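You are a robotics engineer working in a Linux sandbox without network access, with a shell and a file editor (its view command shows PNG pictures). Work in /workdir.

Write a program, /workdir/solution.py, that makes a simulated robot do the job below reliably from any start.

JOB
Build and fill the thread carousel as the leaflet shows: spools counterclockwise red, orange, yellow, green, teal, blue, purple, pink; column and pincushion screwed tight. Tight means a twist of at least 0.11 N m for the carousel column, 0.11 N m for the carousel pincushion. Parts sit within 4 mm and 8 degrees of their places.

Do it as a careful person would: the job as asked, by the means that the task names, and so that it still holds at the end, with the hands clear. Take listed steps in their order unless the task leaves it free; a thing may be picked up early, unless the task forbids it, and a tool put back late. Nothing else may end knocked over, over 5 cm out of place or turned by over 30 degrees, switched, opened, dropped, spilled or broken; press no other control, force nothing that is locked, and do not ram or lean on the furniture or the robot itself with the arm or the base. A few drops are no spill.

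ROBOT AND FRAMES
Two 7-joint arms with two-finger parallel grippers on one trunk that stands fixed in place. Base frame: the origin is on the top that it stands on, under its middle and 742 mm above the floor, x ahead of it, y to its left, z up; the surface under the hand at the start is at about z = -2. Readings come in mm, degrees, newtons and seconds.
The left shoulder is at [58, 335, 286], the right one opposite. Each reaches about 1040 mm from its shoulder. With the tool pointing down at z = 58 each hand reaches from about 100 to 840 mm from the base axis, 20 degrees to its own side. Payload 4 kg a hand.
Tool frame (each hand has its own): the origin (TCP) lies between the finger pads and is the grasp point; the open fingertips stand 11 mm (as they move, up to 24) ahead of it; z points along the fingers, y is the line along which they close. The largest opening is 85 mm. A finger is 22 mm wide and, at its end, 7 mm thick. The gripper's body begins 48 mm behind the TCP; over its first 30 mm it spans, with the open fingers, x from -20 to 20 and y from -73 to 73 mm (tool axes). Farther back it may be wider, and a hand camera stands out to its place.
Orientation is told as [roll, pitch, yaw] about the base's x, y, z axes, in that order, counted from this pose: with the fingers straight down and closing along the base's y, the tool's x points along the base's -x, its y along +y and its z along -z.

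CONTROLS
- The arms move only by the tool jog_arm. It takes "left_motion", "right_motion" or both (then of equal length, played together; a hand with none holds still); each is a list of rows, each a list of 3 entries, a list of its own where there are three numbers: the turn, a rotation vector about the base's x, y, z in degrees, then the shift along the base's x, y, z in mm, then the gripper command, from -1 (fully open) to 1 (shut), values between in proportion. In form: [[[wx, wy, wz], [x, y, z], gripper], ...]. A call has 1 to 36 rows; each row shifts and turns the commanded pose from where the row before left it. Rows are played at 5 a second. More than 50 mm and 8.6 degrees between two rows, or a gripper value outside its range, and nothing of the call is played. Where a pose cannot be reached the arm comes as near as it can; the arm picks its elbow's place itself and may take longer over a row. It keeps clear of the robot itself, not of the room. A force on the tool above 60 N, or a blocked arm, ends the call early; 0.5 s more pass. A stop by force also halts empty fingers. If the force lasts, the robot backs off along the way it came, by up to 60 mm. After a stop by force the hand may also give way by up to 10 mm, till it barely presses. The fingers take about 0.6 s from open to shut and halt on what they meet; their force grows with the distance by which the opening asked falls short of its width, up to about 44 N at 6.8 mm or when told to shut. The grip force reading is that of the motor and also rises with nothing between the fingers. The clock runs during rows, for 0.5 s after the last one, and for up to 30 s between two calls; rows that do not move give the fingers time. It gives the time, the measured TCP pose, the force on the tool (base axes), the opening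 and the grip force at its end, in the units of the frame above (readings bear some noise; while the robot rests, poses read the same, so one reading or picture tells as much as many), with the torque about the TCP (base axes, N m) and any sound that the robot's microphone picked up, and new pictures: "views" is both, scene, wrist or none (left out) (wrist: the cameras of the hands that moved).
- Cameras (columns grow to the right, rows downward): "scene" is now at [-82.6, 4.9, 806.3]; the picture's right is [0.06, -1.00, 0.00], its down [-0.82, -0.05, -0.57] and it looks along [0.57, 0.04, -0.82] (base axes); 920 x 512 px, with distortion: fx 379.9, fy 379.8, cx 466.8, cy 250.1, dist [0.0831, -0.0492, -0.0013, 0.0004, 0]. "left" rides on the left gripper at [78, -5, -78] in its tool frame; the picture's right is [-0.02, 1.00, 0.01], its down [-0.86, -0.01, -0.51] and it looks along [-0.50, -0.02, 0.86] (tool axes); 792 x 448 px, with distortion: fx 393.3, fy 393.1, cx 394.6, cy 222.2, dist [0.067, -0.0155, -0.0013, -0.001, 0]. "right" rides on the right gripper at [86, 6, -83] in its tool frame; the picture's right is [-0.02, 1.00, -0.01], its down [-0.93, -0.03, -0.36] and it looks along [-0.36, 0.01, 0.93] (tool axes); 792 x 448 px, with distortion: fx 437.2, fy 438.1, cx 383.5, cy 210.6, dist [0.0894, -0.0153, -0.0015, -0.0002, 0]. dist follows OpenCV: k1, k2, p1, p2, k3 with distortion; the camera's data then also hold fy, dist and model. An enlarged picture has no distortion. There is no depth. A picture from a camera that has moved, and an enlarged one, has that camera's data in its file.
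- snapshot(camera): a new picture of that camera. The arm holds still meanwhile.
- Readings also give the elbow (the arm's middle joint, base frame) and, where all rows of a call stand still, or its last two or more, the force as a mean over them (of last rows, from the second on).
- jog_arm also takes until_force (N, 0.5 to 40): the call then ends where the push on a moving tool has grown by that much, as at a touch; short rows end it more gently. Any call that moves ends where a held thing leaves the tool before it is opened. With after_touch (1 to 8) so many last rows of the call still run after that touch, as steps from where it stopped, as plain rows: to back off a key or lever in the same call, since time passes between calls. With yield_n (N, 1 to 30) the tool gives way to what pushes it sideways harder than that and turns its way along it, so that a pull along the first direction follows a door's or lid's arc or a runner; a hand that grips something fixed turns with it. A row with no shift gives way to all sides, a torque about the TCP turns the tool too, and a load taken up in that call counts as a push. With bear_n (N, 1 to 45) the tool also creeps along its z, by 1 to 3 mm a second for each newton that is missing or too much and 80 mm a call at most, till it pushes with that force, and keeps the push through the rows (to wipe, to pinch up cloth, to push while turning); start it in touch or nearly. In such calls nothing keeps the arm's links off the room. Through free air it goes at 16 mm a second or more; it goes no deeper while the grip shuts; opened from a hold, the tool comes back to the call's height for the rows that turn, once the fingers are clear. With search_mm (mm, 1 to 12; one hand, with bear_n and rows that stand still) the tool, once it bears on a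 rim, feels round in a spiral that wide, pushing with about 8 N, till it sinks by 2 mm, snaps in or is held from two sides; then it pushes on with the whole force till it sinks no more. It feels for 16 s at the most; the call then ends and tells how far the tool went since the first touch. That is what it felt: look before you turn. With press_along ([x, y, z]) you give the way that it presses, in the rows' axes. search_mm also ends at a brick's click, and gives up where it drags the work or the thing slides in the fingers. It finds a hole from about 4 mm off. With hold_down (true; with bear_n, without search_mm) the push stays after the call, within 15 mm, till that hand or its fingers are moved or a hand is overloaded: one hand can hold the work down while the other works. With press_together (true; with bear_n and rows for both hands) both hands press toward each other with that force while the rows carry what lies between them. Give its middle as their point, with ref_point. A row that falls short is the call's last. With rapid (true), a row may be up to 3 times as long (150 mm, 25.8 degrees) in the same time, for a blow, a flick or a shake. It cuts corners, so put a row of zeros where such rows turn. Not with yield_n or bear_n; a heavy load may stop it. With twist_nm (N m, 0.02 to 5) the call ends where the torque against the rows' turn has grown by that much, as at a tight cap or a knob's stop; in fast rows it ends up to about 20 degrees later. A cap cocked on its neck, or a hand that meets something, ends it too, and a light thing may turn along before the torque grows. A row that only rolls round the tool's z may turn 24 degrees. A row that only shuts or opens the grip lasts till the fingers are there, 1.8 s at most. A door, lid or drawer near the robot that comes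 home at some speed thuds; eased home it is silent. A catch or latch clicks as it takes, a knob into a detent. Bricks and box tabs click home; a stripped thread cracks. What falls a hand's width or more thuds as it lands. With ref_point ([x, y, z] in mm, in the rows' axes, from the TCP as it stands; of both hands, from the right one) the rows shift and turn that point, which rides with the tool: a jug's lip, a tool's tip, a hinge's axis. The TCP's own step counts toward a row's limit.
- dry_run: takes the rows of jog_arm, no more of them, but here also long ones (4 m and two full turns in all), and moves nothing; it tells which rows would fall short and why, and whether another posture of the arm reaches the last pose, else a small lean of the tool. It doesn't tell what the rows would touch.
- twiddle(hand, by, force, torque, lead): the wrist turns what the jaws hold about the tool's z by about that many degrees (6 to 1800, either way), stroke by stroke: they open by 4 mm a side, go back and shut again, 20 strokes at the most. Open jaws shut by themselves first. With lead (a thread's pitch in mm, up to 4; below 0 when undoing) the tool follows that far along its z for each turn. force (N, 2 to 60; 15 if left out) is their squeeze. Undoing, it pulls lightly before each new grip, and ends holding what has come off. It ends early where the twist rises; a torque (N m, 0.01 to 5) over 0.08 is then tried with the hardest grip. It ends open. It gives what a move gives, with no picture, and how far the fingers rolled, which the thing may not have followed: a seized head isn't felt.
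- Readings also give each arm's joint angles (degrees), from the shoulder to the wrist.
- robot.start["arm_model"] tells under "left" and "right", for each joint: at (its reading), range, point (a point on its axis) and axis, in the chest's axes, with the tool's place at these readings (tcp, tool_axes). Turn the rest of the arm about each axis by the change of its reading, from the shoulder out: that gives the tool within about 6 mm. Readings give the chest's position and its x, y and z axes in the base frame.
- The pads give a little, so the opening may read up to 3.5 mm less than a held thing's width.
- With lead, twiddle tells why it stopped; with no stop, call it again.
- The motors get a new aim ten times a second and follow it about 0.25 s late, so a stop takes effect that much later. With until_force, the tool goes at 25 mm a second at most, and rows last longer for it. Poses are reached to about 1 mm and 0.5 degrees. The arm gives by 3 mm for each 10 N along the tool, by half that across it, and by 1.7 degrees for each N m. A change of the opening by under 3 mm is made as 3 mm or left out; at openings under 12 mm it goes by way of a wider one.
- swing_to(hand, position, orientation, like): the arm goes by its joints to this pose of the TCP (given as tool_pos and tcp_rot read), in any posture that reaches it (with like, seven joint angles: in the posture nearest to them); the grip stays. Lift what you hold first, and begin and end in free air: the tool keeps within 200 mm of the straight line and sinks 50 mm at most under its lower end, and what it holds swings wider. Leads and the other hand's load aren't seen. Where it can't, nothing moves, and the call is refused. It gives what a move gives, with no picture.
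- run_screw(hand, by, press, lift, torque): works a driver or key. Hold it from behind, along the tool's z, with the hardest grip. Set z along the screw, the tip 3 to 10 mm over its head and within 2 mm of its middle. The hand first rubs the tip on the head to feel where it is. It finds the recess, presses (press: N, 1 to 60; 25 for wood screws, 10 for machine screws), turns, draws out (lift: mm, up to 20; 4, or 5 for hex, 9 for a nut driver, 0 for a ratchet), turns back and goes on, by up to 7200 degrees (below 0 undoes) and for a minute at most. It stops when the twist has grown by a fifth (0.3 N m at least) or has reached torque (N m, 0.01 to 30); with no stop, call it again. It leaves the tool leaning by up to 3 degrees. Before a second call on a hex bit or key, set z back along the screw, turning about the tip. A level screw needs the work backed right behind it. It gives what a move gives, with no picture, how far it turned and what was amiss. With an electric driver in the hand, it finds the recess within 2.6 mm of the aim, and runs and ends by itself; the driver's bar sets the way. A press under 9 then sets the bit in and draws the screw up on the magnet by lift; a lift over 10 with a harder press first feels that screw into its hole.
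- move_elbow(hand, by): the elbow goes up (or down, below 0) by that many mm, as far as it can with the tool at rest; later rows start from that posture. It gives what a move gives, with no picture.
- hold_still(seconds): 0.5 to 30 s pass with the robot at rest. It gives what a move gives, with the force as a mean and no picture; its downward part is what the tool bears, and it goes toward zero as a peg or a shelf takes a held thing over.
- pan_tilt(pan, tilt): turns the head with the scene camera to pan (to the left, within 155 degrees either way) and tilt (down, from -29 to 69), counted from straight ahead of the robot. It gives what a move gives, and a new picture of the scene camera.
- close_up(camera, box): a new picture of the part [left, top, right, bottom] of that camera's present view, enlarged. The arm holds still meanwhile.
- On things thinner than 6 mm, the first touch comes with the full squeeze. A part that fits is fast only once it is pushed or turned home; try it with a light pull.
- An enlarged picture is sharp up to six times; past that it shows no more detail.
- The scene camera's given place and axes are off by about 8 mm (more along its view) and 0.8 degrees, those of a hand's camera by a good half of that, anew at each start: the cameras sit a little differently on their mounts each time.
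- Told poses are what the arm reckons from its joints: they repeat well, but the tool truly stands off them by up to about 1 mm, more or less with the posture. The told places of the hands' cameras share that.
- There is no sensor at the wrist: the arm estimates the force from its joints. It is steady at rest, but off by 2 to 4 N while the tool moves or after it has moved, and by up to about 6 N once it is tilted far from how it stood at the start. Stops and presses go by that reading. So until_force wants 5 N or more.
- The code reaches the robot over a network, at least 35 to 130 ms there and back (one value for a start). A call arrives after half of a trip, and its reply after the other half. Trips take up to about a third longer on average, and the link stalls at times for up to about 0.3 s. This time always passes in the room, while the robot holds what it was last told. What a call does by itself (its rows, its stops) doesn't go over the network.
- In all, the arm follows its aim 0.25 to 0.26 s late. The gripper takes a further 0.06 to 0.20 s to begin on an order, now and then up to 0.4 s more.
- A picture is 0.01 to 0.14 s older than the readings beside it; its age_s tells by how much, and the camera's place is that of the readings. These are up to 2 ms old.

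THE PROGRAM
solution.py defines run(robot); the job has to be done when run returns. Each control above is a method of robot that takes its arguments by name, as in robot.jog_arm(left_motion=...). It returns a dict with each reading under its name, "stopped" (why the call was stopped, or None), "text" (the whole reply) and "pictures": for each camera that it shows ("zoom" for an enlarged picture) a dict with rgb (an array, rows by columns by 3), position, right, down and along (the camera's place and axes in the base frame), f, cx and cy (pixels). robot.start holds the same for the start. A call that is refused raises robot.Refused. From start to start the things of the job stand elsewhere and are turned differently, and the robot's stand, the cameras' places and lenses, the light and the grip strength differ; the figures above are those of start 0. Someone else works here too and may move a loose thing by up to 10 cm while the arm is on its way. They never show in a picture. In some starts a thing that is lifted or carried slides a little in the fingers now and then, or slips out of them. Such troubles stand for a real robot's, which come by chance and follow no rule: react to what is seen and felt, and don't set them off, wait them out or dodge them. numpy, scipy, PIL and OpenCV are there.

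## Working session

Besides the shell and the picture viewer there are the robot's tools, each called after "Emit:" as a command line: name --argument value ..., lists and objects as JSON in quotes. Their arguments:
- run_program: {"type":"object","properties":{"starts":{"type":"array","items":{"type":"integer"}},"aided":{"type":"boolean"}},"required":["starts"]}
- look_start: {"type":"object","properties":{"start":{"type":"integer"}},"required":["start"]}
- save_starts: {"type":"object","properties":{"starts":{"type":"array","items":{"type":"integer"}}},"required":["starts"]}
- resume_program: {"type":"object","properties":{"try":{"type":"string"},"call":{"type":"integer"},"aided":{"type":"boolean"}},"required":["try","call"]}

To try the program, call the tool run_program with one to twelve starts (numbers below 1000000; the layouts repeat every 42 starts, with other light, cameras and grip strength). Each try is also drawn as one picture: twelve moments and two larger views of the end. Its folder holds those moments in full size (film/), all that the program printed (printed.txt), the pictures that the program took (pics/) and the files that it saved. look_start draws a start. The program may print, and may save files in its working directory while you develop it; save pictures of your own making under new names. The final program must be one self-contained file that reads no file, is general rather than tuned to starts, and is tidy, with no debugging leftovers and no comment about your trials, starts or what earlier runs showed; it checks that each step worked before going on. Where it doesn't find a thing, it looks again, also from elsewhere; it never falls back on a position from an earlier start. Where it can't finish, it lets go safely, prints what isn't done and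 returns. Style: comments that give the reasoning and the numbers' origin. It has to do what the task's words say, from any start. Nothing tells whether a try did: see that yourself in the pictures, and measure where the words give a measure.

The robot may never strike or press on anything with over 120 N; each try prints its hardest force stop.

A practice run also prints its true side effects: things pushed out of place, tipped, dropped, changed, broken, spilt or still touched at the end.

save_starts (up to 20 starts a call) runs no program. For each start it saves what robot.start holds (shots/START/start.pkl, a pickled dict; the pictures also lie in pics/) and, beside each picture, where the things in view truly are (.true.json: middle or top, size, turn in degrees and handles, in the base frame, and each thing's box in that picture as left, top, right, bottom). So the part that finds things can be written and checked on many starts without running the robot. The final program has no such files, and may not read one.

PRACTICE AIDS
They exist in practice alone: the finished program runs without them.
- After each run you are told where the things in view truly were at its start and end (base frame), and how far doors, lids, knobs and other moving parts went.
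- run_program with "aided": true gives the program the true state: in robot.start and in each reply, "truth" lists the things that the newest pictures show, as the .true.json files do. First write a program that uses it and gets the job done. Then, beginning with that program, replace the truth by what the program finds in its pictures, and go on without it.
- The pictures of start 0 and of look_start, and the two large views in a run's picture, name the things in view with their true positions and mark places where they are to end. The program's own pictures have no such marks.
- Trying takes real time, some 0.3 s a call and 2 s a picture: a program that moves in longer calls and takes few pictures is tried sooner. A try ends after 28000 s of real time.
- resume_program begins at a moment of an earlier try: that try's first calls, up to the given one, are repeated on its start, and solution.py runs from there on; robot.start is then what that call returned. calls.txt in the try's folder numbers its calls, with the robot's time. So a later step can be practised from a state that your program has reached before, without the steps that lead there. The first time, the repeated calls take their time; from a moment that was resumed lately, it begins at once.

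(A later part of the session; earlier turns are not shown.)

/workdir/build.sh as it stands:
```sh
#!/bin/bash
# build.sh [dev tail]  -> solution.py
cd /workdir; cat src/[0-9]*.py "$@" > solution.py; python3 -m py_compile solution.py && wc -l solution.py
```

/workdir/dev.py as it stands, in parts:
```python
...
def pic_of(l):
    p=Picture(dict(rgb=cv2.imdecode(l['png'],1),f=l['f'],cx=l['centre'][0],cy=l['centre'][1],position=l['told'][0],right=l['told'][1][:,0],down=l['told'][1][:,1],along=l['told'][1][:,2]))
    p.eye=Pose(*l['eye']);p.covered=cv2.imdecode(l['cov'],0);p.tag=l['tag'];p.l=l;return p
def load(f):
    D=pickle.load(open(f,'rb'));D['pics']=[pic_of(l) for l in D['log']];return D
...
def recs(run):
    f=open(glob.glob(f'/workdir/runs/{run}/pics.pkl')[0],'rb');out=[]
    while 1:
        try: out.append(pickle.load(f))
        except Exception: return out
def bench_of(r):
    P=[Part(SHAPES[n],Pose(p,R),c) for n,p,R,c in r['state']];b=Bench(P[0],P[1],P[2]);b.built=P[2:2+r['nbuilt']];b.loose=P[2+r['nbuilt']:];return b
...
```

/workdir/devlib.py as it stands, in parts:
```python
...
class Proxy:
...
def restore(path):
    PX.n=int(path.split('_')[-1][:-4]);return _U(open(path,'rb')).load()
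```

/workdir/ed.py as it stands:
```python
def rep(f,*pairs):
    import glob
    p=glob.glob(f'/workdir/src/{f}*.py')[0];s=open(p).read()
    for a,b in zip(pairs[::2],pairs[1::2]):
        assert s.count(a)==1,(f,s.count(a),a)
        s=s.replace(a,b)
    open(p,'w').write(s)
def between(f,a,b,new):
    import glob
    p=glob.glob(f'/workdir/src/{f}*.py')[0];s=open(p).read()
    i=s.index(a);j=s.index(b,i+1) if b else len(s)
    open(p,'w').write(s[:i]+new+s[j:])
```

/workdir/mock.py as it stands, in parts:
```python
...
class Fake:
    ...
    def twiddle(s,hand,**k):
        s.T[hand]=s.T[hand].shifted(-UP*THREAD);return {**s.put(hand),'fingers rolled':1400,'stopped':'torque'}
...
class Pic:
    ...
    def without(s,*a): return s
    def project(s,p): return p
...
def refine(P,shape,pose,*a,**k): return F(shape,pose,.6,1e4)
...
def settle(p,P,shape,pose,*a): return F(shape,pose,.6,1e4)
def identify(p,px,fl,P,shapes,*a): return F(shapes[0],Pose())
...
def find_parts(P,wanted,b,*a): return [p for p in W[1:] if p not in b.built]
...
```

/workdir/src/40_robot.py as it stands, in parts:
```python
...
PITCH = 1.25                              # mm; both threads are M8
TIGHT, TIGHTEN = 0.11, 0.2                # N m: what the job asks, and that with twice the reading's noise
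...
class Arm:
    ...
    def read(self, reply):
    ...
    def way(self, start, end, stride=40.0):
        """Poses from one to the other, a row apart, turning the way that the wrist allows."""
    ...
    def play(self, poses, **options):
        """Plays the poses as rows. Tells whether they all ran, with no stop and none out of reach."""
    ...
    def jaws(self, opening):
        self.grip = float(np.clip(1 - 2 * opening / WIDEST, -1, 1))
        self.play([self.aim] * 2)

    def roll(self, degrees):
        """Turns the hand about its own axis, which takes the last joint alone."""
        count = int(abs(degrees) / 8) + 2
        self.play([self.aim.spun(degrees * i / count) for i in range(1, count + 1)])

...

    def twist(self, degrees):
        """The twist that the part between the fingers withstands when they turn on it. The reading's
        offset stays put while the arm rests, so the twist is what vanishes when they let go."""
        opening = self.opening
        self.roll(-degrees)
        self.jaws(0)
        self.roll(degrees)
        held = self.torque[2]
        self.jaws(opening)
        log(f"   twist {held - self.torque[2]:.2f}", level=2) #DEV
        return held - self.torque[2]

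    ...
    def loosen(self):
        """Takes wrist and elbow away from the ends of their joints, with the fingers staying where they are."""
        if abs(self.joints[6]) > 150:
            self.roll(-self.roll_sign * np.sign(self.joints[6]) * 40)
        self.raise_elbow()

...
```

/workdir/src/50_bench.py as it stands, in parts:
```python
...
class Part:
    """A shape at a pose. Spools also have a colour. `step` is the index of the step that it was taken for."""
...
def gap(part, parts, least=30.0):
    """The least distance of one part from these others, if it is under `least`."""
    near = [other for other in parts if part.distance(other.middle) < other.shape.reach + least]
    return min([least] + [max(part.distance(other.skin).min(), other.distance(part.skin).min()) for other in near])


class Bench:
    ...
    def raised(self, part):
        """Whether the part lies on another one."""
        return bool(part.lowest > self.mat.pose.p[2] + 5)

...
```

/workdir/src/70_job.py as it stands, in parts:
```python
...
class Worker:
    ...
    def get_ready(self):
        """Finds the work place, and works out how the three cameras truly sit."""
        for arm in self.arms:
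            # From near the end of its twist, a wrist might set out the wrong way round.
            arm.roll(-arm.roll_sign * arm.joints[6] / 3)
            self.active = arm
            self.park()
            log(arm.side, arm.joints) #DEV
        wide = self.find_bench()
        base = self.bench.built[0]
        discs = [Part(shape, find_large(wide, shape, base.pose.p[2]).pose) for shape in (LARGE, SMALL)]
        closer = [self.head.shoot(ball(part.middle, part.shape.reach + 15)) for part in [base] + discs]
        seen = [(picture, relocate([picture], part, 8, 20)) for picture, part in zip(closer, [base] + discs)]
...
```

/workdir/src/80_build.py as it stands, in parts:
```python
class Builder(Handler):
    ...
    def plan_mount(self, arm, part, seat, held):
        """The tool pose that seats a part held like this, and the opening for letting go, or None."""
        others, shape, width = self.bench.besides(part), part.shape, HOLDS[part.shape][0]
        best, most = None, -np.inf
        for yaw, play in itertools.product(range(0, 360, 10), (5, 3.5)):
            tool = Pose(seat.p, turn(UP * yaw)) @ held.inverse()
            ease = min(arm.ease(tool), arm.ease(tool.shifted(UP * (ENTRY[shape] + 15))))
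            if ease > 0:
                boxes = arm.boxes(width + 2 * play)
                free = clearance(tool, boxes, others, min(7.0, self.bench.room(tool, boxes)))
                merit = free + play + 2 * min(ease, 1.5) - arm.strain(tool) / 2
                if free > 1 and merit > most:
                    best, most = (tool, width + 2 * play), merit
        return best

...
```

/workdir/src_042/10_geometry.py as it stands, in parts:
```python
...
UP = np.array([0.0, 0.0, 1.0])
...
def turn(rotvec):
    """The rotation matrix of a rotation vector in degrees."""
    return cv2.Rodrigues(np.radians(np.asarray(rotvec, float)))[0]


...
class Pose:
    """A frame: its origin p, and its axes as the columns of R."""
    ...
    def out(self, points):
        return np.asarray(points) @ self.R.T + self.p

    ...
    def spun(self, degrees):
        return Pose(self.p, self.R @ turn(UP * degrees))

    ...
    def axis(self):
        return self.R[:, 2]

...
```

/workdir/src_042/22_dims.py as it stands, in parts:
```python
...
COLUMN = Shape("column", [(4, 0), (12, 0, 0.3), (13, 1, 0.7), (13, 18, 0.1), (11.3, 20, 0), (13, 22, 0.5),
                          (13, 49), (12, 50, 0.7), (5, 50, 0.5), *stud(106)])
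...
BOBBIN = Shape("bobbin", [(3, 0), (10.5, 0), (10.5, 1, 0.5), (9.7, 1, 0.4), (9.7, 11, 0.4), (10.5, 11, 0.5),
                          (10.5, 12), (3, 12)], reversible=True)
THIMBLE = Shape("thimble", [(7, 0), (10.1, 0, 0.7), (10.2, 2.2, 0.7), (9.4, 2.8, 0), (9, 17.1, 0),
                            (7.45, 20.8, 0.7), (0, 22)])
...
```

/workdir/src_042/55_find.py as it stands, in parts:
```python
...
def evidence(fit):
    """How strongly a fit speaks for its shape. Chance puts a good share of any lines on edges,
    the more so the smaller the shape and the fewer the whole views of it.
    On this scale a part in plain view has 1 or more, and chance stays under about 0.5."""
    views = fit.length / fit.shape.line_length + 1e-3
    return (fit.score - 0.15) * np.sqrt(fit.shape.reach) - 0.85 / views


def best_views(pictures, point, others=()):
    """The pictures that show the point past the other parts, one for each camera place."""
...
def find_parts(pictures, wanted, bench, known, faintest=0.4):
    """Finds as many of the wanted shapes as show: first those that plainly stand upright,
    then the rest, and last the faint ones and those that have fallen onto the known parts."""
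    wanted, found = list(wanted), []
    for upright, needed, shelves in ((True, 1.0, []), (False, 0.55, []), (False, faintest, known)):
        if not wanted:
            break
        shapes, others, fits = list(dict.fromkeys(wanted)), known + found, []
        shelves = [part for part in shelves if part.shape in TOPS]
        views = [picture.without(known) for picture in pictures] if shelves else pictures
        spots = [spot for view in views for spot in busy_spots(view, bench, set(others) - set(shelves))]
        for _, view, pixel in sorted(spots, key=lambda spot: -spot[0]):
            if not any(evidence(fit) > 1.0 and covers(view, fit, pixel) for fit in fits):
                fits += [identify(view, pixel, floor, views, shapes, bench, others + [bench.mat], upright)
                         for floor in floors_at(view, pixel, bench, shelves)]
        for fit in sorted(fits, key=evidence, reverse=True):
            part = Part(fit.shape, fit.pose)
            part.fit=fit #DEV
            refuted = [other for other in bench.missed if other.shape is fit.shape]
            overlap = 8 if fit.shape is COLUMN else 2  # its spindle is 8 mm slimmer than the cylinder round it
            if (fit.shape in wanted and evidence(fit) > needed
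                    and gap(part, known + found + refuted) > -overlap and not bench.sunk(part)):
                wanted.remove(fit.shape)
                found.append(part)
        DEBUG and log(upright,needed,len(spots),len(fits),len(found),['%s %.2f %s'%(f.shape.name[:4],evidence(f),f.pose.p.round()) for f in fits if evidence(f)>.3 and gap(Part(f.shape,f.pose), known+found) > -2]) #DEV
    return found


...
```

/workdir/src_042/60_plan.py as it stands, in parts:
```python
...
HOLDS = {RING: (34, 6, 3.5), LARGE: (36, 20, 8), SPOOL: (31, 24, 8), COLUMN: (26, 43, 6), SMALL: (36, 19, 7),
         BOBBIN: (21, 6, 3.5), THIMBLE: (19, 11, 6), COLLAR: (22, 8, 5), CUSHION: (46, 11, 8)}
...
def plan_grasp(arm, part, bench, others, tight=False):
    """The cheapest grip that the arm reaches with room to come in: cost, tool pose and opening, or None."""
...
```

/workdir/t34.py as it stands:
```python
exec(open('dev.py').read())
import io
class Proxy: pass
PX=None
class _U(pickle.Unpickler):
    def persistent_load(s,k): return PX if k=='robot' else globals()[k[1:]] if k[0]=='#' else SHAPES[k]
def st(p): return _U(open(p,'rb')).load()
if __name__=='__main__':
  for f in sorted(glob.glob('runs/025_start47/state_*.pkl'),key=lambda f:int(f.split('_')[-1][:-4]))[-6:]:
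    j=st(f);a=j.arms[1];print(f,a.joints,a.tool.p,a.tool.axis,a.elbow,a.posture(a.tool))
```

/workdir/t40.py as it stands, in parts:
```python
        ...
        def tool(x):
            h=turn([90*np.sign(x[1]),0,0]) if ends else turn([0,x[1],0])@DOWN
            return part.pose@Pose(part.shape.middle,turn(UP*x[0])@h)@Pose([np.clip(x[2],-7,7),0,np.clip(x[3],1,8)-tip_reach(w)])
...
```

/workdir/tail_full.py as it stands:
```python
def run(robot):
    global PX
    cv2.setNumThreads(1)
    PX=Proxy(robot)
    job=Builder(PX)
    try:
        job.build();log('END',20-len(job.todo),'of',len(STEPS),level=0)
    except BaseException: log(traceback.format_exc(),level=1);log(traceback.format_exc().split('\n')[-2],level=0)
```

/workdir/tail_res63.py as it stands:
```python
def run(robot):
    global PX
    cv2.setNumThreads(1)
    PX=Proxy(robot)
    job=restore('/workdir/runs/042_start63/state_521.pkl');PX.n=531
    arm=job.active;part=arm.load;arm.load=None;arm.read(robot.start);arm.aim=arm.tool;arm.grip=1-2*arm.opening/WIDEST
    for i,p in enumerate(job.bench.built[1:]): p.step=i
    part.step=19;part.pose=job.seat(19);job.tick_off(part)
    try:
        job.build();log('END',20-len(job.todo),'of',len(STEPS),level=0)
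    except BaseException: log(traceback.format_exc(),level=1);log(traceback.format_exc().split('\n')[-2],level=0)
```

View /workdir/pics/m.png

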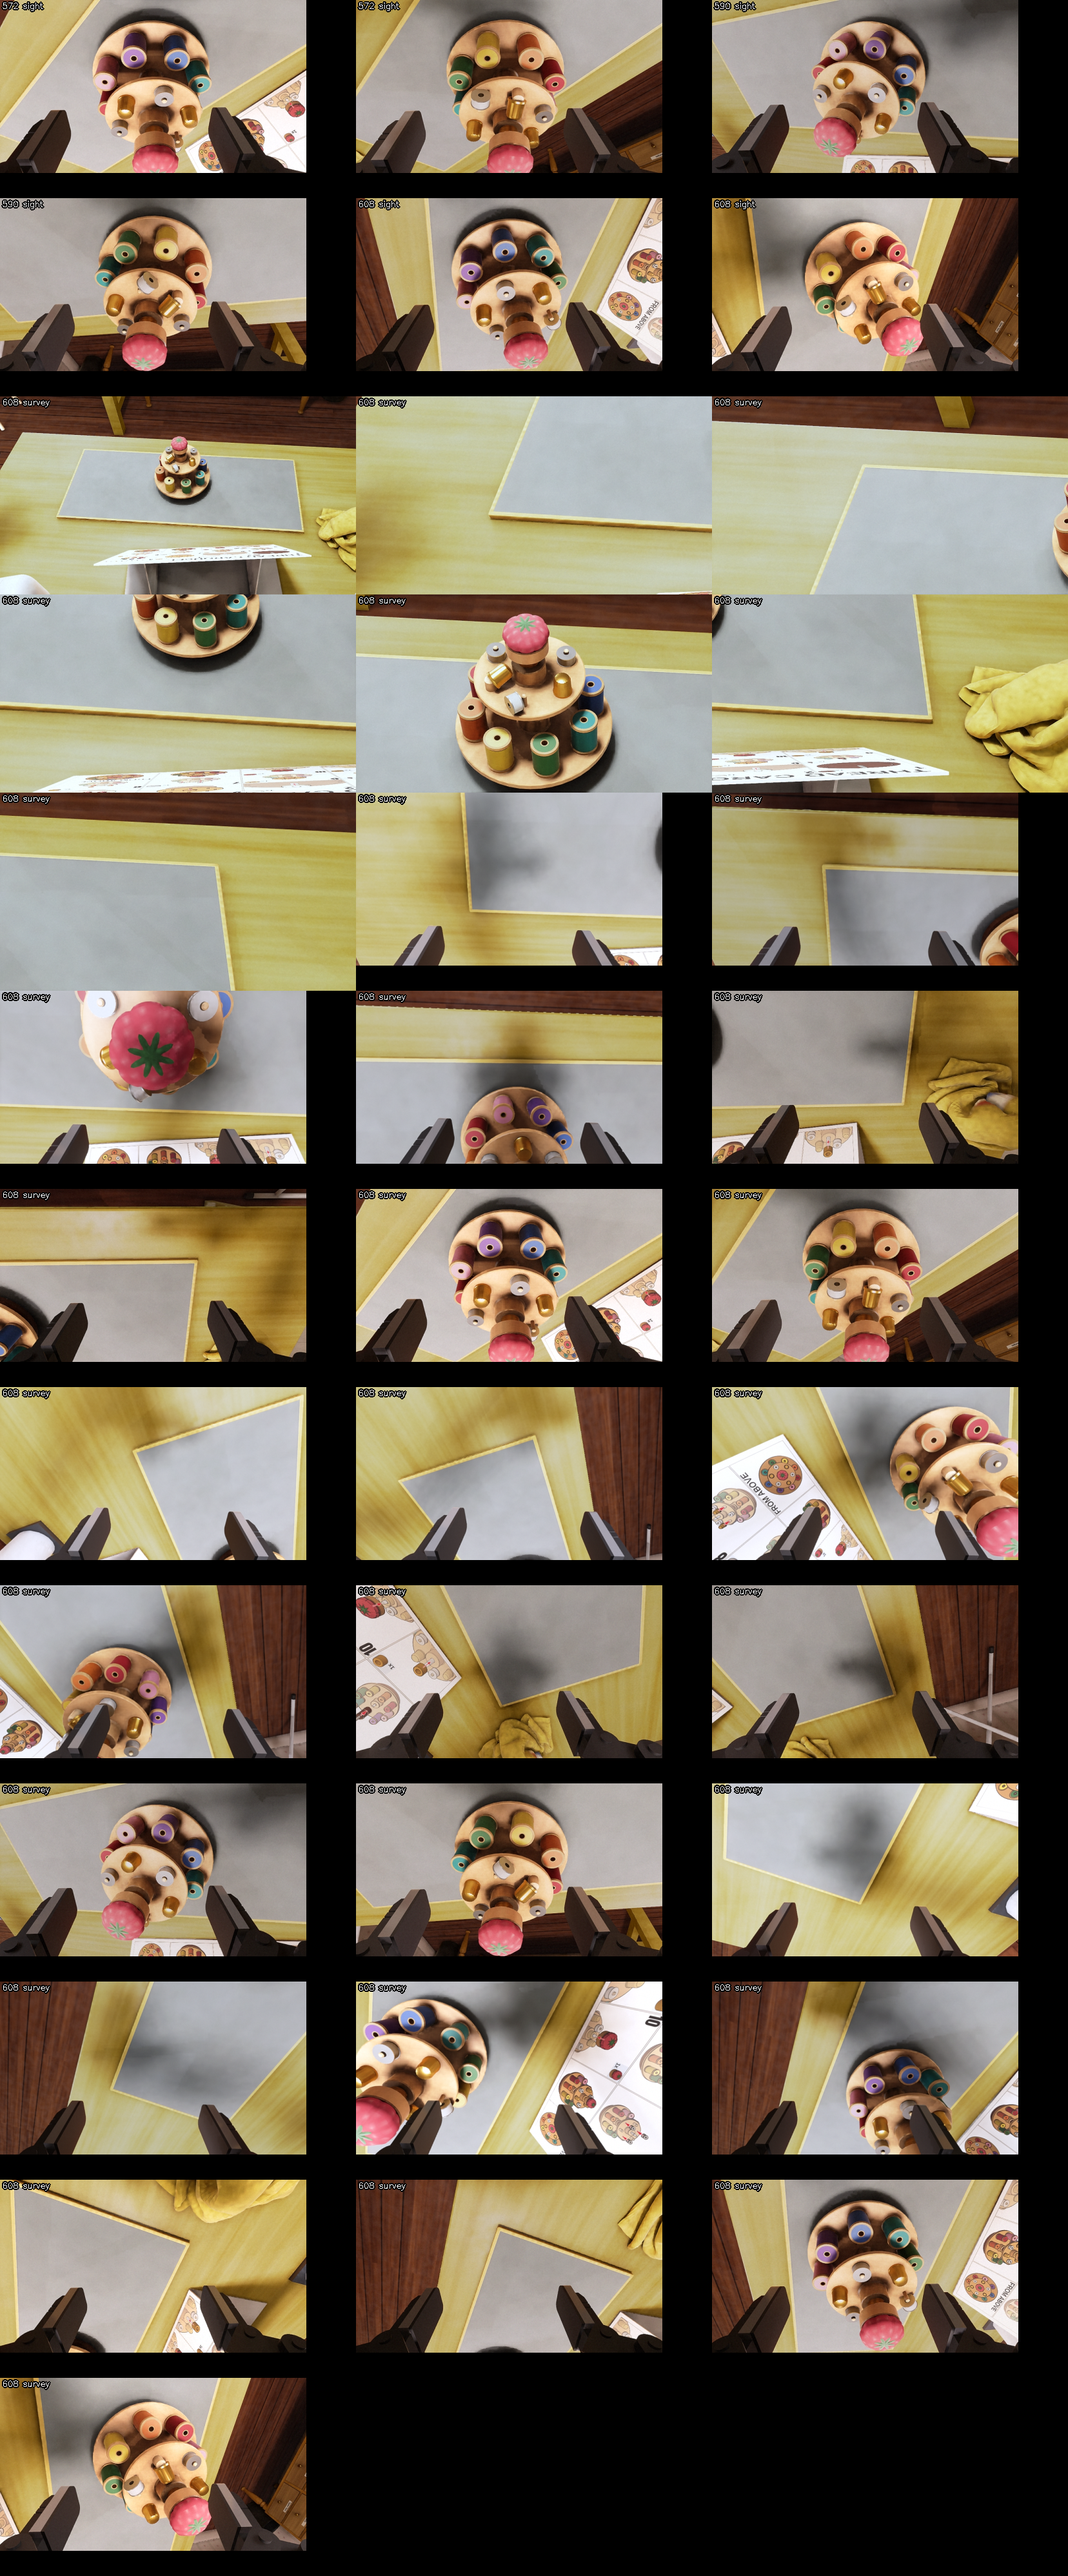

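```bash
cd /workdir && export OMP_NUM_THREADS=1 OPENBLAS_NUM_THREADS=1; sed -n '/^def busy_spots/,/^def find_parts/p' src/55*; sed -n '/^def covers/,/^def tints/p' src/55* | head -40; cat > t86.py <<'E'
exec(open('t34.py').read().split("if __name__")[0])
def log(*a,**k): print(*a)
DEBUG=True
r=[r for r in recs('046_start63') if r['tag']=='survey'][0];b=bench_of(r);P=[pic_of(l) for l in r['pics']][1:]
print([t for t in r['truth'] if 'thimble' in t['name']])
t=time.time();F=find_parts(P[:14],[BOBBIN,THIMBLE],b,b.built,0.4);print(time.time()-t,[(str(p),p.middle) for p in F])
T=Pose([525,97,137.],turn(UP*-63)@turn([0,105,0]));T=T@Pose(-THIMBLE.middle)
V=[p.without(b.built) for p in P[:14]]
for Q in (P[:14],V):
  f=refine(Q,THIMBLE,T,3,others=b.built);q=Part(THIMBLE,f.pose);print(f.score,f.length,evidence(f),q.middle,f.pose.tilt,gap(q,b.built),q.lowest)
E
timeout 500 python3 t86.py | cut -c1-600
```

```text
def busy_spots(picture, bench, known):
    """Places on the bench, other than on the known parts, where edges run in many directions."""
    shrink, z = 2, bench.mat.pose.p[2] + 8
    field = picture.strokes(shrink, 4 * FAINT).copy()
    pixels = np.dstack(np.meshgrid(*map(np.arange, field.shape[1::-1]))) * shrink
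    places = picture.on_level(pixels, z)
    scale = picture.scale(picture.on_level(picture.size / 2, z)) / shrink
    for part in [*known, bench.easel]:
        ahead = part.skin[picture.eye.into(part.skin)[:, 2] > 20]
        if len(ahead):
            hull = cv2.convexHull((picture.project(ahead) / shrink).round().astype(np.int32))
            cv2.fillConvexPoly(field, hull, (0, 0))
            cv2.polylines(field, [hull], True, (0, 0), int(5 * scale) + 1)
    field[bench.off_mat(places) > 130] = 0
    # Along a straight edge the strokes agree; round a small part they cancel.
    busy = cv2.GaussianBlur(norm(field), (0, 0), 8 * scale) - norm(cv2.GaussianBlur(field, (0, 0), 8 * scale))
    peaks = (busy > 0.08) & (busy == cv2.dilate(busy, np.ones((int(20 * scale) | 1,) * 2)))
    peaks &= (np.minimum(pixels, picture.size - pixels) > 12 * scale * shrink).all(2)
    return [(strength, picture, pixel) for strength, pixel in zip(busy[peaks], pixels[peaks])]


def stances(shape):
    """The ways other than upright in which a part comes to rest: on its side, leaning on something, or on its head."""
    count = int(np.clip(shape.reach / 2, 8, 24))
    lying = [turn(level(b) * 90) for b in np.arange(0, 180 if shape.reversible else 360, 180 / count)]
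    tilts = {COLUMN: (50, 70, 110), RING: (15, 30), THIMBLE: (25, 50, 180), CUSHION: (20, 140, 180)}
    step = 10 if shape is COLUMN else 30  # a long part's ends move far with a small turn
    return lying + [turn(level(b) * tilt) for tilt in tilts.get(shape, (25, 50))
                    for b in range(0, 360 if tilt < 180 else 1, step)]


def evidence(fit):
    """How strongly a fit speaks for its shape. Chance puts a good share of any lines on edges,
    the more so the smaller the shape and the fewer the whole views of it.
    On this scale a part in plain view has 1 or more, and chance stays under about 0.5."""
    views = fit.length / fit.shape.line_length + 1e-3
    return (fit.score - 0.15) * np.sqrt(fit.shape.reach) - 0.85 / views


def best_views(pictures, point, others=()):
    """The pictures that show the point past the other parts, one for each camera place."""
    views = {}
    for picture in sorted(pictures, key=lambda picture: angle(picture.eye.axis, point - picture.eye.p)):
        if len(views) < 3 and picture.sees(ball(point, 12), others).mean() > 0.5:
            views.setdefault(tuple(picture.eye.p.round()), picture)
    return list(views.values())


def settle(picture, pictures, shape, pose, bench, others):
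    """Makes a resting pose of one that fits this picture, with the other pictures deciding on
    its depth, and on whether the part is upright after all or the other way round."""
    part = Part(shape, pose)
    views = best_views(pictures, part.middle, bench.built) or [picture]
    stands = [(np.eye(3), 1.0, 1.15)]
    if pose.tilt > 3:
        stands.append((pose.R, 15.0, 1.0))
    if pose.tilt > 60 and not shape.reversible or shape is CUSHION:
        stands.append((pose.R @ DOWN, 15.0, 1.0))
    best, most = Fit(shape, pose), 0.0
    for (R, tilt, odds), floor in itertools.product(stands, bench.levels(part)):
        rest = picture.on_level(picture.project(part.middle), floor - shape.lowest(R) + R[2] @ shape.middle)
        height = 3.0 if bench.raised(part) else 0.2 + tilt / 10
        joint = refine(views, shape, Pose(rest - R @ shape.middle, R), 3.0, tilt, height, others)
        # The cameras disagree by up to a millimetre, so each picture scores by itself.
        each = [refine([view], shape, joint.pose, 1.0, 1.0, 0.2, others) for view in views]
        length = sum(fit.length for fit in each)
        score = sum(fit.score * fit.length for fit in each) / (length + 1e-9)
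        if score * odds > most:
            best, most = Fit(shape, joint.pose, score, length), score * odds
    return best


def identify(picture, pixel, floor, pictures, shapes, bench, others, upright=False):
    """The likeliest of the shapes near this pixel and on about this floor, judged in all pictures."""
    fits = []
    for shape in shapes:
        guesses = []
        for R in [np.eye(3)] + ([] if upright else stances(shape)):
            middle = picture.on_level(pixel, floor - shape.lowest(R) + R[2] @ shape.middle)
            guesses.append(Pose(middle - R @ shape.middle, R))
        for group in filter(None, (guesses[:1], guesses[1:])):
            fits.append(locate([picture], shape, group, 6 + shape.reach, 1.3, 5, others, tilt=15.0, height=2.0))
    likely = [fit for fit in sorted(fits, key=evidence)[-3:] if fit.score > 0.25]
    return max((settle(picture, pictures, fit.shape, fit.pose, bench, others) for fit in likely),
               key=evidence, default=Fit(fits[0].shape, fits[0].pose))


def floors_at(picture, pixel, bench, shelves):
    """The heights on which something seen at this pixel may lie: the bench's, and those of the `shelves`."""
    floors = {round(bench.floor(picture.on_level(pixel, bench.mat.pose.p[2] + 8)), 1)}
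    for part in shelves:
        top = part.pose.out(UP * TOPS[part.shape])
        if norm(picture.on_level(pixel, top[2] + 8) - top) < part.shape.radius + 5:
            floors.add(round(top[2]))
    return [floor for floor in floors if picture.sees(ball(picture.on_level(pixel, floor + 8), 8), shelves).any()]


def find_parts(pictures, wanted, bench, known, faintest=0.4):
def covers(picture, fit, pixel):
    hull = cv2.convexHull(picture.project(fit.pose.out(fit.shape.skin)).astype(np.float32))
    return cv2.pointPolygonTest(hull, tuple(map(float, pixel)), True) > -3


def colour_at(picture, points, others):
    """The median colour of those of the points that show, or None."""
    u, v = picture.project(points[picture.sees(points, others)]).round().astype(int).T
    return np.median(picture.rgb[v, u], 0) + 1.0 if len(u) > 20 else None


# The shares of red, green and blue in each spool's label and thread, against the grey mat.
COLOURS = {"red": [(55, 22, 23), (67, 17, 16)], "orange": [(46, 33, 21), (62, 27, 11)],
           "yellow": [(39, 37, 24), (50, 39, 11)], "green": [(29, 41, 30), (29, 45, 26)],
           "teal": [(21, 39, 40), (20, 41, 39)], "blue": [(24, 30, 46), (23, 29, 48)],
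           "purple": [(34, 24, 42), (36, 22, 42)], "pink": [(35, 31, 34), (45, 27, 28)]}


def tints(pictures, spool, bench):
[{'name': 'carousel thimble', 'centre': [514.0, 33.0, 133.0], 'size': [19.0, 19.0, 22.0], 'yaw': 0.0, 'tilt': 0, 'foot_top_z': [122.0, 144.0]}, {'name': 'carousel thimble', 'centre': [582.0, 66.0, 133.0], 'size': [19.0, 19.0, 22.0], 'yaw': -73.0, 'tilt': 0, 'foot_top_z': [122.0, 144.0]}, {'name': 'carousel thimble', 'centre': [525.0, 97.0, 137.0], 'size': [19.0, 19.0, 22.0], 'yaw': 65.0, 'tilt': 63, 'foot_top_z': [120.0, 153.0]}]
True 1.0 23 23 0 []
False 0.55 23 23 0 []
False 0.4 91 89 1 []
31.65938115119934 [('bobbin', array([490.16,  81.19, 131.83]))]
0.27949047379071984 246.58390643323915 0.13698970576633074 [525.33  96.68 136.33] 79.75414702634647 -4.874590964121164 124.43550454266094
0.11000047962056958 174.89141043576427 -0.6688182669912249 [523.94  98.31 139.08] 99.56754720802188 -5.245625973741243 129.19399564565393
```

```bash
cd /workdir && export OMP_NUM_THREADS=1 OPENBLAS_NUM_THREADS=1; sed -n '/def without/,/def /p' src/30*; cat > t86.py <<'E'
exec(open('t34.py').read().split("if __name__")[0])
def log(*a,**k): print(*a)
r=[r for r in recs('046_start63') if r['tag']=='survey'][0];b=bench_of(r);P=[pic_of(l) for l in r['pics']][1:]
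T=Pose([525,97,137.],turn(UP*-63)@turn([0,63,0]));T=T@Pose(-THIMBLE.middle)
for n in (14,22,30):
  V=[p.without(b.built) for p in P[:n]]
  for Q in (P[:n],V):
    B=best_views(Q,T.out(THIMBLE.middle),b.built)
    f=settle(B[0],Q,THIMBLE,T,b,b.built);q=Part(THIMBLE,f.pose);print(n,len(B),round(f.score,2),round(f.length),round(evidence(f),2),q.middle,round(f.pose.tilt),round(gap(q,b.built),1),round(q.lowest))
    for v in B:
        f=identify(v,v.project(T.out(THIMBLE.middle)),122,Q,[THIMBLE],b,b.built);print('    id',round(evidence(f),2),f.pose.out(THIMBLE.middle),round(f.pose.tilt))
j=st('runs/046_start63/state_677.pkl');q=Part(THIMBLE,T)
for arm in j.arms:
  for tight in (False,True):
    g=plan_grasp(arm,q,j.bench,j.bench.built,tight);print(arm.side,tight,g and (g[0],g[1].axis,g[2]))
E
timeout 500 python3 t86.py | cut -c1-600
```

```text
    def without(self, parts):
        """A copy in which the lines of these parts are not to be used, so that only what else is there counts."""
        rest = copy.copy(self)
        rest.covered, rest._strokes = self.covered.copy(), {}
        for part in parts:
            if self.eye.into(part.middle)[2] > part.shape.reach:
                others = [other for other in in_line(self, part.shape, part.pose, parts) if other is not part]
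                for pixel in trace(self, part.shape, part.pose, 2.0, others)[1].round().astype(int).tolist():
                    cv2.circle(rest.covered, pixel, int(1.5 + 0.8 * self.scale(part.middle)), 1, -1)
        return rest

    def smoothed(self, shrink):
14 2 0.52 186 0.94 [525.49  96.52 136.18] 63 -4.7 122
    id -1.65 [527.73  63.98 133.17] 0
    id -0.43 [564.9  105.14 130.66] 0
14 2 0.57 121 0.89 [525.53  96.42 136.22] 63 -4.5 122
    id -1.73 [527.32  65.32 136.18] 20
    id -0.24 [505.32  91.12 148.51] 97
22 3 0.52 282 1.13 [525.51  96.57 136.25] 63 -4.7 122
    id -0.78 [528.01  64.13 133.01] 0
    id 0.28 [557.72 106.53 134.25] 31
    id -0.21 [558.6  104.91 135.2 ] 29
22 3 0.57 186 1.16 [525.52  96.53 136.3 ] 63 -4.6 122
    id -1.73 [527.32  65.32 136.18] 20
    id 1.04 [525.49  96.55 136.38] 61
    id -0.34 [527.45  93.54 133.26] 0
30 3 0.47 290 0.94 [525.06  96.93 136.57] 63 -5.0 123
    id -1.37 [529.1   68.3  133.01] 0
    id -0.78 [528.01  64.13 133.01] 0
    id 0.0 [563.1  106.27 131.73] 0
30 3 0.52 199 0.98 [525.04  96.98 136.6 ] 63 -5.0 123
    id 0.6 [525.    96.98 136.67] 54
    id -1.73 [527.32  65.32 136.18] 20
    id 1.05 [525.89  96.52 135.96] 62
left False (np.float64(32.01668459181329), array([ 0.21, -0.4 , -0.89]), 29)
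left True (np.float64(32.01668459181329), array([ 0.21, -0.4 , -0.89]), 29)
right False (np.float64(34.41602442379979), array([ 0.09, -0.19, -0.98]), 29)
right True (np.float64(31.57942875051116), array([ 0.36, -0.32, -0.88]), 29)<string>:7: DeprecationWarning: Pickle, copy, and deepcopy support will be removed from itertools in Python 3.14.
```

```bash
cd /workdir && python3 - <<'E'
from ed import *
rep('55','''            overlap = 8 if fit.shape is COLUMN else 2  # its spindle is 8 mm slimmer than the cylinder round it
''','''            # The column's spindle is 8 mm slimmer than the cylinder round it, and a thimble may hang on a peg.
            overlap = 8 if fit.shape is COLUMN or fit.shape is THIMBLE and bench.raised(part) else 2
''')
rep('80','''if free > 1 and merit''','''if free > 0 and merit''')
E
sed -i 's/^    try:$/    job.patience=3\n    try:/' tail_res63.py; ./build.sh devlib.py tail_res63.py
```

```text
2188 solution.py
```

Emit:
resume_program --try "042_start63" --call 531 --aided true

```text
start 63: the program ran to its end; ended at 1609 s after 152 calls; force stops 0; side effects: none; picture: runs/047_start63/film.png
truly, at the start (base frame, mm): carousel base middle [540.0, 68.0, 39.0], turned 78.0 degrees; bearing ring middle [557.0, -65.0, 7.0], turned -58.0 degrees; large turntable middle [440.0, -192.0, 21.0], turned -59.0 degrees; carousel spool middle [390.0, 65.0, 23.0], turned -167.0 degrees; carousel spool middle [565.0, 368.0, 23.0], turned 132.0 degrees; carousel spool middle [685.0, 475.0, 6.0], turned -177.0 degrees; carousel spool middle [397.0, 186.0, 23.0], turned 99.0 degrees; carousel spool middle [440.0, 257.0, 23.0], turned 48.0 degrees; carousel spool middle [616.0, 436.0, 23.0], turned 0.0 degrees; carousel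 spool middle [659.0, 118.0, 23.0], turned 74.0 degrees; carousel spool middle [393.0, 255.0, 23.0], turned -37.0 degrees; small turntable middle [417.0, 360.0, 15.0], turned -152.0 degrees; carousel bobbin middle [624.0, -267.0, 7.0], turned -11.0 degrees; carousel thimble middle [535.0, 434.0, 12.0], turned -61.0 degrees; carousel bobbin middle [646.0, -23.0, 7.0], turned -15.0 degrees; carousel thimble middle [547.0, 234.0, 12.0], turned -79.0 degrees
truly, at the end (base frame, mm): large turntable middle [539.0, 69.0, 53.0], turned -30.0 degrees; carousel spool middle [573.0, 127.0, 64.0], turned -149.0 degrees; carousel spool middle [522.0, 134.0, 64.0], turned 100.0 degrees; carousel spool middle [480.0, 103.0, 64.0], turned -94.0 degrees; carousel spool middle [473.0, 52.0, 64.0], turned 67.0 degrees; carousel spool middle [505.0, 11.0, 64.0], turned 25.0 degrees; carousel spool middle [556.0, 4.0, 64.0], turned -53.0 degrees; carousel spool middle [598.0, 34.0, 64.0], turned 80.0 degrees; small turntable middle [539.0, 69.0, 128.0], turned 178.0 degrees; carousel bobbin middle [560.0, 30.0, 128.0], turned 95.0 degrees; carousel thimble middle [516.0, 32.0, 133.0], turned 1.0 degrees; carousel bobbin middle [495.0, 70.0, 128.0], turned -85.0 degrees; carousel thimble middle [583.0, 67.0, 133.0], turned -71.0 degrees; carousel bobbin middle [563.0, 106.0, 128.0], turned 99.0 degrees; carousel thimble middle [519.0, 107.0, 133.0], turned 7.0 degrees; carousel pincushion middle [539.0, 69.0, 177.0], turned -63.0 degrees
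[683] END 20 of 20
```

```bash
cd /workdir && grep -v "sight\|pins\|checkpoint" runs/047_start63/log.txt | tail -42 | cut -c1-150; cp -r src src_047; grep -n "def spun" -A4 src/10*; cat > tail_tw.py <<'E'
def run(robot):
    global PX
    cv2.setNumThreads(1)
    PX=Proxy(robot)
    job=restore('/workdir/runs/042_start63/state_521.pkl')
    arm=job.active;arm.read(robot.start)
    log('sign',arm.roll_sign,arm.tool.p,arm.aim.p)
    for k in range(10):
        arm.jaws(56)
        arm.roll(-100-arm.roll_sign*arm.joints[6]);log('  back',arm.tool.p,arm.joints)
        r=arm.read(PX.twiddle(hand=arm.side,by=200,force=10,torque=TIGHTEN,lead=PITCH));arm.aim=arm.tool
        log(r['fingers rolled'],r['strokes'],r['stopped'],arm.tool.p,arm.joints,arm.opening)
        if r['stopped']: break
    arm.jaws(56);arm.roll(-arm.roll_sign*arm.joints[6]);arm.twist(4)
    raise RuntimeError('probe only')
E
./build.sh devlib.py tail_tw.py
```

```text
[540 1236s]    seated thimble 0.00 off [-3.6  1.8 -0. ] tilt 0.0
[542 1242s]    seated bobbin 0.09 off [-4.6  6.4 -0.1] tilt 0.4
[542 1242s]    seated thimble 0.16 off [ 1.1 -2.2  0. ] tilt 2.5
[542 1242s] TROUBLE a bobbin has come off its pin
[544 1256s] LAG [-1.2 -2.6 -1.9] [-6.5 11.  24.8 96.7 -4.4 73.2 32.1]
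[545 1257s] LAG [-1.2 -2.4 -1.9] [0.8 0.6 0.9]
[590 1369s] survey 2 / 2 22 thimble [526.  97. 136.] t62 e1.2; bobbin [490.  81. 132.] t90 e1.0 margin 0
[595 1414s] inspect bobbin 0.51 moved [-0.8 -0.2  0.2] tilt 90
[598 1424s] pick bobbin left cost 20.2 open 27 score 0.62 moved [-0.8  0.8  0.2]
[600 1428s]    grip 20.8 at [-0.1 -0.4 -0.1] F [-1.5  1.9  2.5]
[602 1430s]    gauge 0.56 foot [-4.7  0.3 26.2] change [-0.5 -0.1  1.5] lean [ -0.7 -45.7]
[602 1430s] put down bobbin at [415.1 220.5   3.6] tilt 18 tool [ 0.2  0.4 -0.9]
[604 1441s]    at [-0.2 -0.3  0.4] F [ 0.8  0.6 -0.9] joints [  55.5   43.2   21.2  119.4   26.9   29.6 -128.5]
[610 1455s] inspect bobbin 0.51 moved [-1.6 -3.1 -2.7] tilt 0
[613 1460s] pick bobbin left cost 1.4 open 35 score 0.68 moved [ 0.2 -0.2  0.3]
[615 1464s]    grip 20.8 at [-0.4  0.4  0.6] F [1.3 0.4 2.5]
[619 1468s]    gauge 0.68 foot [ 0.5 -0.4 27. ] change [-0.  -0.7 -0.4] lean [-0.   0.1]
[623 1473s]    over [-1.  -0.1 19.7] F [0.5 0.8 0. ]
[624 1475s]    down [-0.2 -0.   0.8] F [-0.1  0.4 -0.4]
[627 1478s]    seated bobbin 0.00 off [0. 0. 0.] tilt 0.0
[629 1481s]    seated bobbin 0.53 off [-0.5 -0.3 -0.1] tilt 0.5
[633 1495s] inspect thimble 0.60 moved [-1.3 -0.3 -0.1] tilt 64
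[636 1503s] pick thimble left cost 33.3 open 29 score 0.54 moved [-0.3  0.1  0. ]
[638 1507s]    grip 18.9 at [-0.4 -0.6 -0.6] F [0.3 1.  1.7]
[640 1508s]    gauge 0.28 foot [-16.7  -0.2  24.9] change [-5.6  0.4  4.2] lean [  1.8 -96.1]
[640 1508s] put down thimble at [426.1 228.7  10.6] tilt 90 tool [-0.1 -0.1 -1. ]
[642 1516s]    at [ 0.3 -0.2 -0.1] F [1.1 0.6 1. ] joints [-18.2  46.7 -46.3 116.   43.8  39.5  76.5]
[648 1529s] inspect thimble 0.56 moved [-6.1 -2.8 -0.6] tilt 89
[651 1539s] pick thimble left cost 17.7 open 33 score 0.51 moved [-0.3  0.1  0.1]
[653 1543s]    grip 19.2 at [-0.  -0.7 -0.1] F [-0.3  1.6 -0.6]
[655 1545s]    gauge 0.51 foot [-8.9  0.2 27.6] change [ 0.4 -0.1 -0.8] lean [ -0.9 -52.1]
[655 1545s] put down thimble at [537.5 272.7   2. ] tilt 9 tool [-0.1 -0.7 -0.7]
[657 1557s]    at [ 0.1 -0.4  1.3] F [-1.8 -0.9  4.6] joints [-45.4  69.3 -49.8  89.2   7.3  49.8 104.9]
[663 1574s] inspect thimble 0.64 moved [ 0.4  1.5 -1.5] tilt 0
[666 1578s] pick thimble left cost 0.0 open 33 score 0.58 moved [-0.3  0.3  0.2]
[668 1582s]    grip 18.9 at [-0.4  0.1  0.1] F [0.2 1.4 1.6]
[672 1589s]    gauge 0.59 foot [ 0.7 -0.2 28.5] change [ 0.4 -0.2 -1. ] lean [-0.3  0.4]
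[676 1593s]    over [-0.  -0.4 18.4] F [ 1.   1.3 -0.6]
[677 1596s]    down [ 0.5 -0.5  0.2] F [0.5 0.2 1.3]
[680 1599s]    seated thimble 0.00 off [0. 0. 0.] tilt 0.0
[682 1604s]    seated thimble 0.55 off [ 0.6 -0.2 -0.2] tilt 0.3
[683 1609s] END 20 of 20
79:    def spun(self, degrees):
80-        return Pose(self.p, self.R @ turn(UP * degrees))
81-
82-    @property
83-    def axis(self):
2191 solution.py
```

Emit:
resume_program --try "042_start63" --call 521 --aided true

```text
start 63: the program crashed; ended at 1227 s after 30 calls; force stops 0; side effects: none; picture: runs/048_start63/film.png
truly, at the start (base frame, mm): carousel base middle [540.0, 68.0, 39.0], turned 78.0 degrees; bearing ring middle [557.0, -65.0, 7.0], turned -58.0 degrees; large turntable middle [440.0, -192.0, 21.0], turned -59.0 degrees; carousel spool middle [390.0, 65.0, 23.0], turned -167.0 degrees; carousel spool middle [565.0, 368.0, 23.0], turned 132.0 degrees; carousel spool middle [685.0, 475.0, 6.0], turned -177.0 degrees; carousel spool middle [397.0, 186.0, 23.0], turned 99.0 degrees; carousel spool middle [440.0, 257.0, 23.0], turned 48.0 degrees; carousel spool middle [616.0, 436.0, 23.0], turned 0.0 degrees; carousel spool middle [659.0, 118.0, 23.0], turned 74.0 degrees; carousel spool middle [393.0, 255.0, 23.0], turned -37.0 degrees; small turntable middle [417.0, 360.0, 15.0], turned -152.0 degrees; carousel bobbin middle [624.0, -267.0, 7.0], turned -11.0 degrees; carousel thimble middle [535.0, 434.0, 12.0], turned -61.0 degrees; carousel bobbin middle [646.0, -23.0, 7.0], turned -15.0 degrees; carousel thimble middle [547.0, 234.0, 12.0], turned -79.0 degrees
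truly, at the end (base frame, mm): large turntable middle [539.0, 69.0, 53.0], turned -29.0 degrees; carousel spool middle [572.0, 128.0, 64.0], turned -148.0 degrees; carousel spool middle [521.0, 134.0, 64.0], turned 101.0 degrees; carousel spool middle [480.0, 102.0, 64.0], turned -93.0 degrees; carousel spool middle [473.0, 51.0, 64.0], turned 68.0 degrees; carousel spool middle [506.0, 10.0, 64.0], turned 26.0 degrees; carousel spool middle [557.0, 4.0, 64.0], turned -52.0 degrees; carousel spool middle [598.0, 35.0, 64.0], turned 81.0 degrees; carousel spool middle [604.0, 87.0, 64.0], turned -79.0 degrees; small turntable middle [539.0, 69.0, 128.0], turned 177.0 degrees; carousel bobbin middle [559.0, 30.0, 128.0], turned 94.0 degrees; carousel thimble middle [515.0, 33.0, 133.0], turned -13.0 degrees; carousel bobbin middle [495.0, 71.0, 128.0], turned -27.0 degrees; carousel thimble middle [582.0, 67.0, 133.0], turned -62.0 degrees; carousel bobbin middle [562.0, 106.0, 128.0], turned 127.0 degrees; carousel thimble middle [519.0, 108.0, 133.0], turned 119.0 degrees
Traceback (most recent call last):
  File "solution.py", line 2191, in run
    raise RuntimeError('probe only')
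RuntimeError: probe only
```

```bash
cd /workdir; cat runs/048_start63/log.txt | cut -c1-200
```

```text
[521 0s] sign -1.0 [539.8  68.  188.2] [539.7  67.9 187.2]
[523 1086s]   back [539.4  67.7 186.8] [ 33.1  50.5 -16.4  52.   12.6  79.6  91.9]
[524 1096s] 200.0 2 None [539.3  67.3 186.7] [ 47.1  49.4  19.   53.6 -14.6  79.4 -93.6] 66.8
[526 1103s]   back [540.   67.6 186.6] [ 30.7  51.4 -23.   51.8  17.8  80.2  83.1]
[527 1113s] 200.0 2 None [540.2  68.3 185.8] [ 46.9  49.6  19.   53.3 -15.   79.5 -99.6] 67.2
[529 1120s]   back [539.8  67.9 186.2] [ 29.9  51.4 -24.2  52.2  18.1  79.9  82.5]
[530 1130s] 200.0 2 None [539.5  67.5 185.5] [  46.5   49.2   18.1   54.1  -14.6   78.8 -100.2] 66.8
[532 1137s]   back [540.   67.2 185.5] [ 29.3  51.1 -25.1  53.2  18.8  79.   82.3]
[533 1147s] 200.0 2 None [539.9  68.4 184.7] [  46.5   49.2   17.8   54.1  -14.3   78.5 -100.2] 66.4
[535 1154s]   back [539.4  68.4 184.8] [ 29.8  51.3 -25.1  53.   19.4  79.2  81.8]
[536 1164s] 200.0 2 None [539.9  67.2 183.6] [  46.4   49.3   17.5   54.1  -13.9   78.6 -100.2] 67.2
[538 1171s]   back [539.9  67.1 184. ] [ 29.7  51.6 -25.3  52.5  19.7  79.8  81.9]
[539 1181s] 200.0 2 None [539.8  68.3 183.2] [  46.2   49.7   17.1   53.4  -13.6   79.1 -100.5] 66.4
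[541 1188s]   back [539.4  67.6 182.6] [ 29.5  52.1 -25.8  51.9  19.7  80.4  82.7]
[542 1198s] 200.0 2 None [539.9  67.7 182.3] [ 45.7  49.9  16.5  53.  -13.5  79.5 -99.8] 66.4
[544 1205s]   back [540.2  67.5 182.7] [ 29.4  52.6 -26.   50.9  19.5  81.3  82.7]
[545 1218s]    ! twiddle stopped: the twist at the wrist rose to the torque asked for
[545 1218s] 22.0 2 the twist at the wrist rose to the torque asked for [539.9  67.9 182.9] [ 31.8  50.6 -18.2  52.8  13.   78.6  47.7] 67.2
[551 1227s]    twist 0.78
```

```bash
cd /workdir && python3 - <<'E'
from ed import *
between('40','    def roll(self, degrees):','    def twist(self, degrees):','''    @property
    def wound(self):
        """How far the last joint has rolled the hand from the middle of its range."""
        return self.roll_sign * self.joints[6]

    def roll(self, degrees):
        """Turns the hand about its own axis."""
        count = int(abs(degrees) / 8) + 2
        self.play([self.aim.spun(degrees * i / count) for i in range(1, count + 1)])

    def twiddle(self, degrees):
        """Screws the part in by about this much at most. Tells whether it came tight on the way.
        The strokes keep well off the last joint's ends, where the arm would stray and drag the carousel.
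        The fingers end open and turned as they began."""
        began, stopped = self.wound, None
        while degrees > 0:
            stroke = float(max(min(100 - self.wound, degrees), 10))
            reply = self.read(self.robot.twiddle(hand=self.side, by=stroke, force=10, torque=TIGHTEN, lead=PITCH))
            log(f"   twiddle {abs(reply['fingers rolled']):.0f} {reply['stopped']} at {self.tool.p} j7 {self.joints[6]}", level=2) #DEV
            self.aim, stopped = self.tool, reply["stopped"]
            degrees = 0 if stopped else degrees - stroke
            self.jaws(HOLDS[self.load.shape][0] + 10)
            self.roll((-120 if degrees > 0 else began) - self.wound)
        return "torque" in (stopped or "")

''')
rep('40','''        if abs(self.joints[6]) > 150:
            self.roll(-self.roll_sign * np.sign(self.joints[6]) * 40)
''','''        if abs(self.wound) > 150:
            self.roll(-40 * np.sign(self.wound))
''')
rep('70','arm.roll(-arm.roll_sign * arm.joints[6] / 3)','arm.roll(-arm.wound / 3)')
E
cat tr.sh; export OMP_NUM_THREADS=1 OPENBLAS_NUM_THREADS=1; timeout 400 python3 mock.py '[25,34]' | cut -c1-400; ./build.sh devlib.py tail_full.py
```

```text
#!/bin/bash
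for d in runs/$1_start*; do echo "== $d $(grep -E '   twist' $d/log.txt | awk '{printf "%s ",$4}') | $(grep -E '   twiddle [0-9]' $d/log.txt | awk '{printf "%d%s ",$4,($5=="None"?"":"!")}')"; grep -E "TROUBLE|JAM|SEARCH|LAG|PARK|Error|crack" $d/log.txt | cut -c1-${2:-130}; done
25 L25 mat[506.  97.] 3 base[490. 109.] done 20 calls 370 puts 3 spins 0 ridge=85 bend=18 nb=22 tw=86 far=17 near=318 83s 
34 L34 mat[517. -54.] 44 base[467. -97.] done 20 calls 411 puts 7 spins 0 ridge=69 bend=33 nb=18 tw=34 far=17 near=345 109s 
2187 solution.py
```

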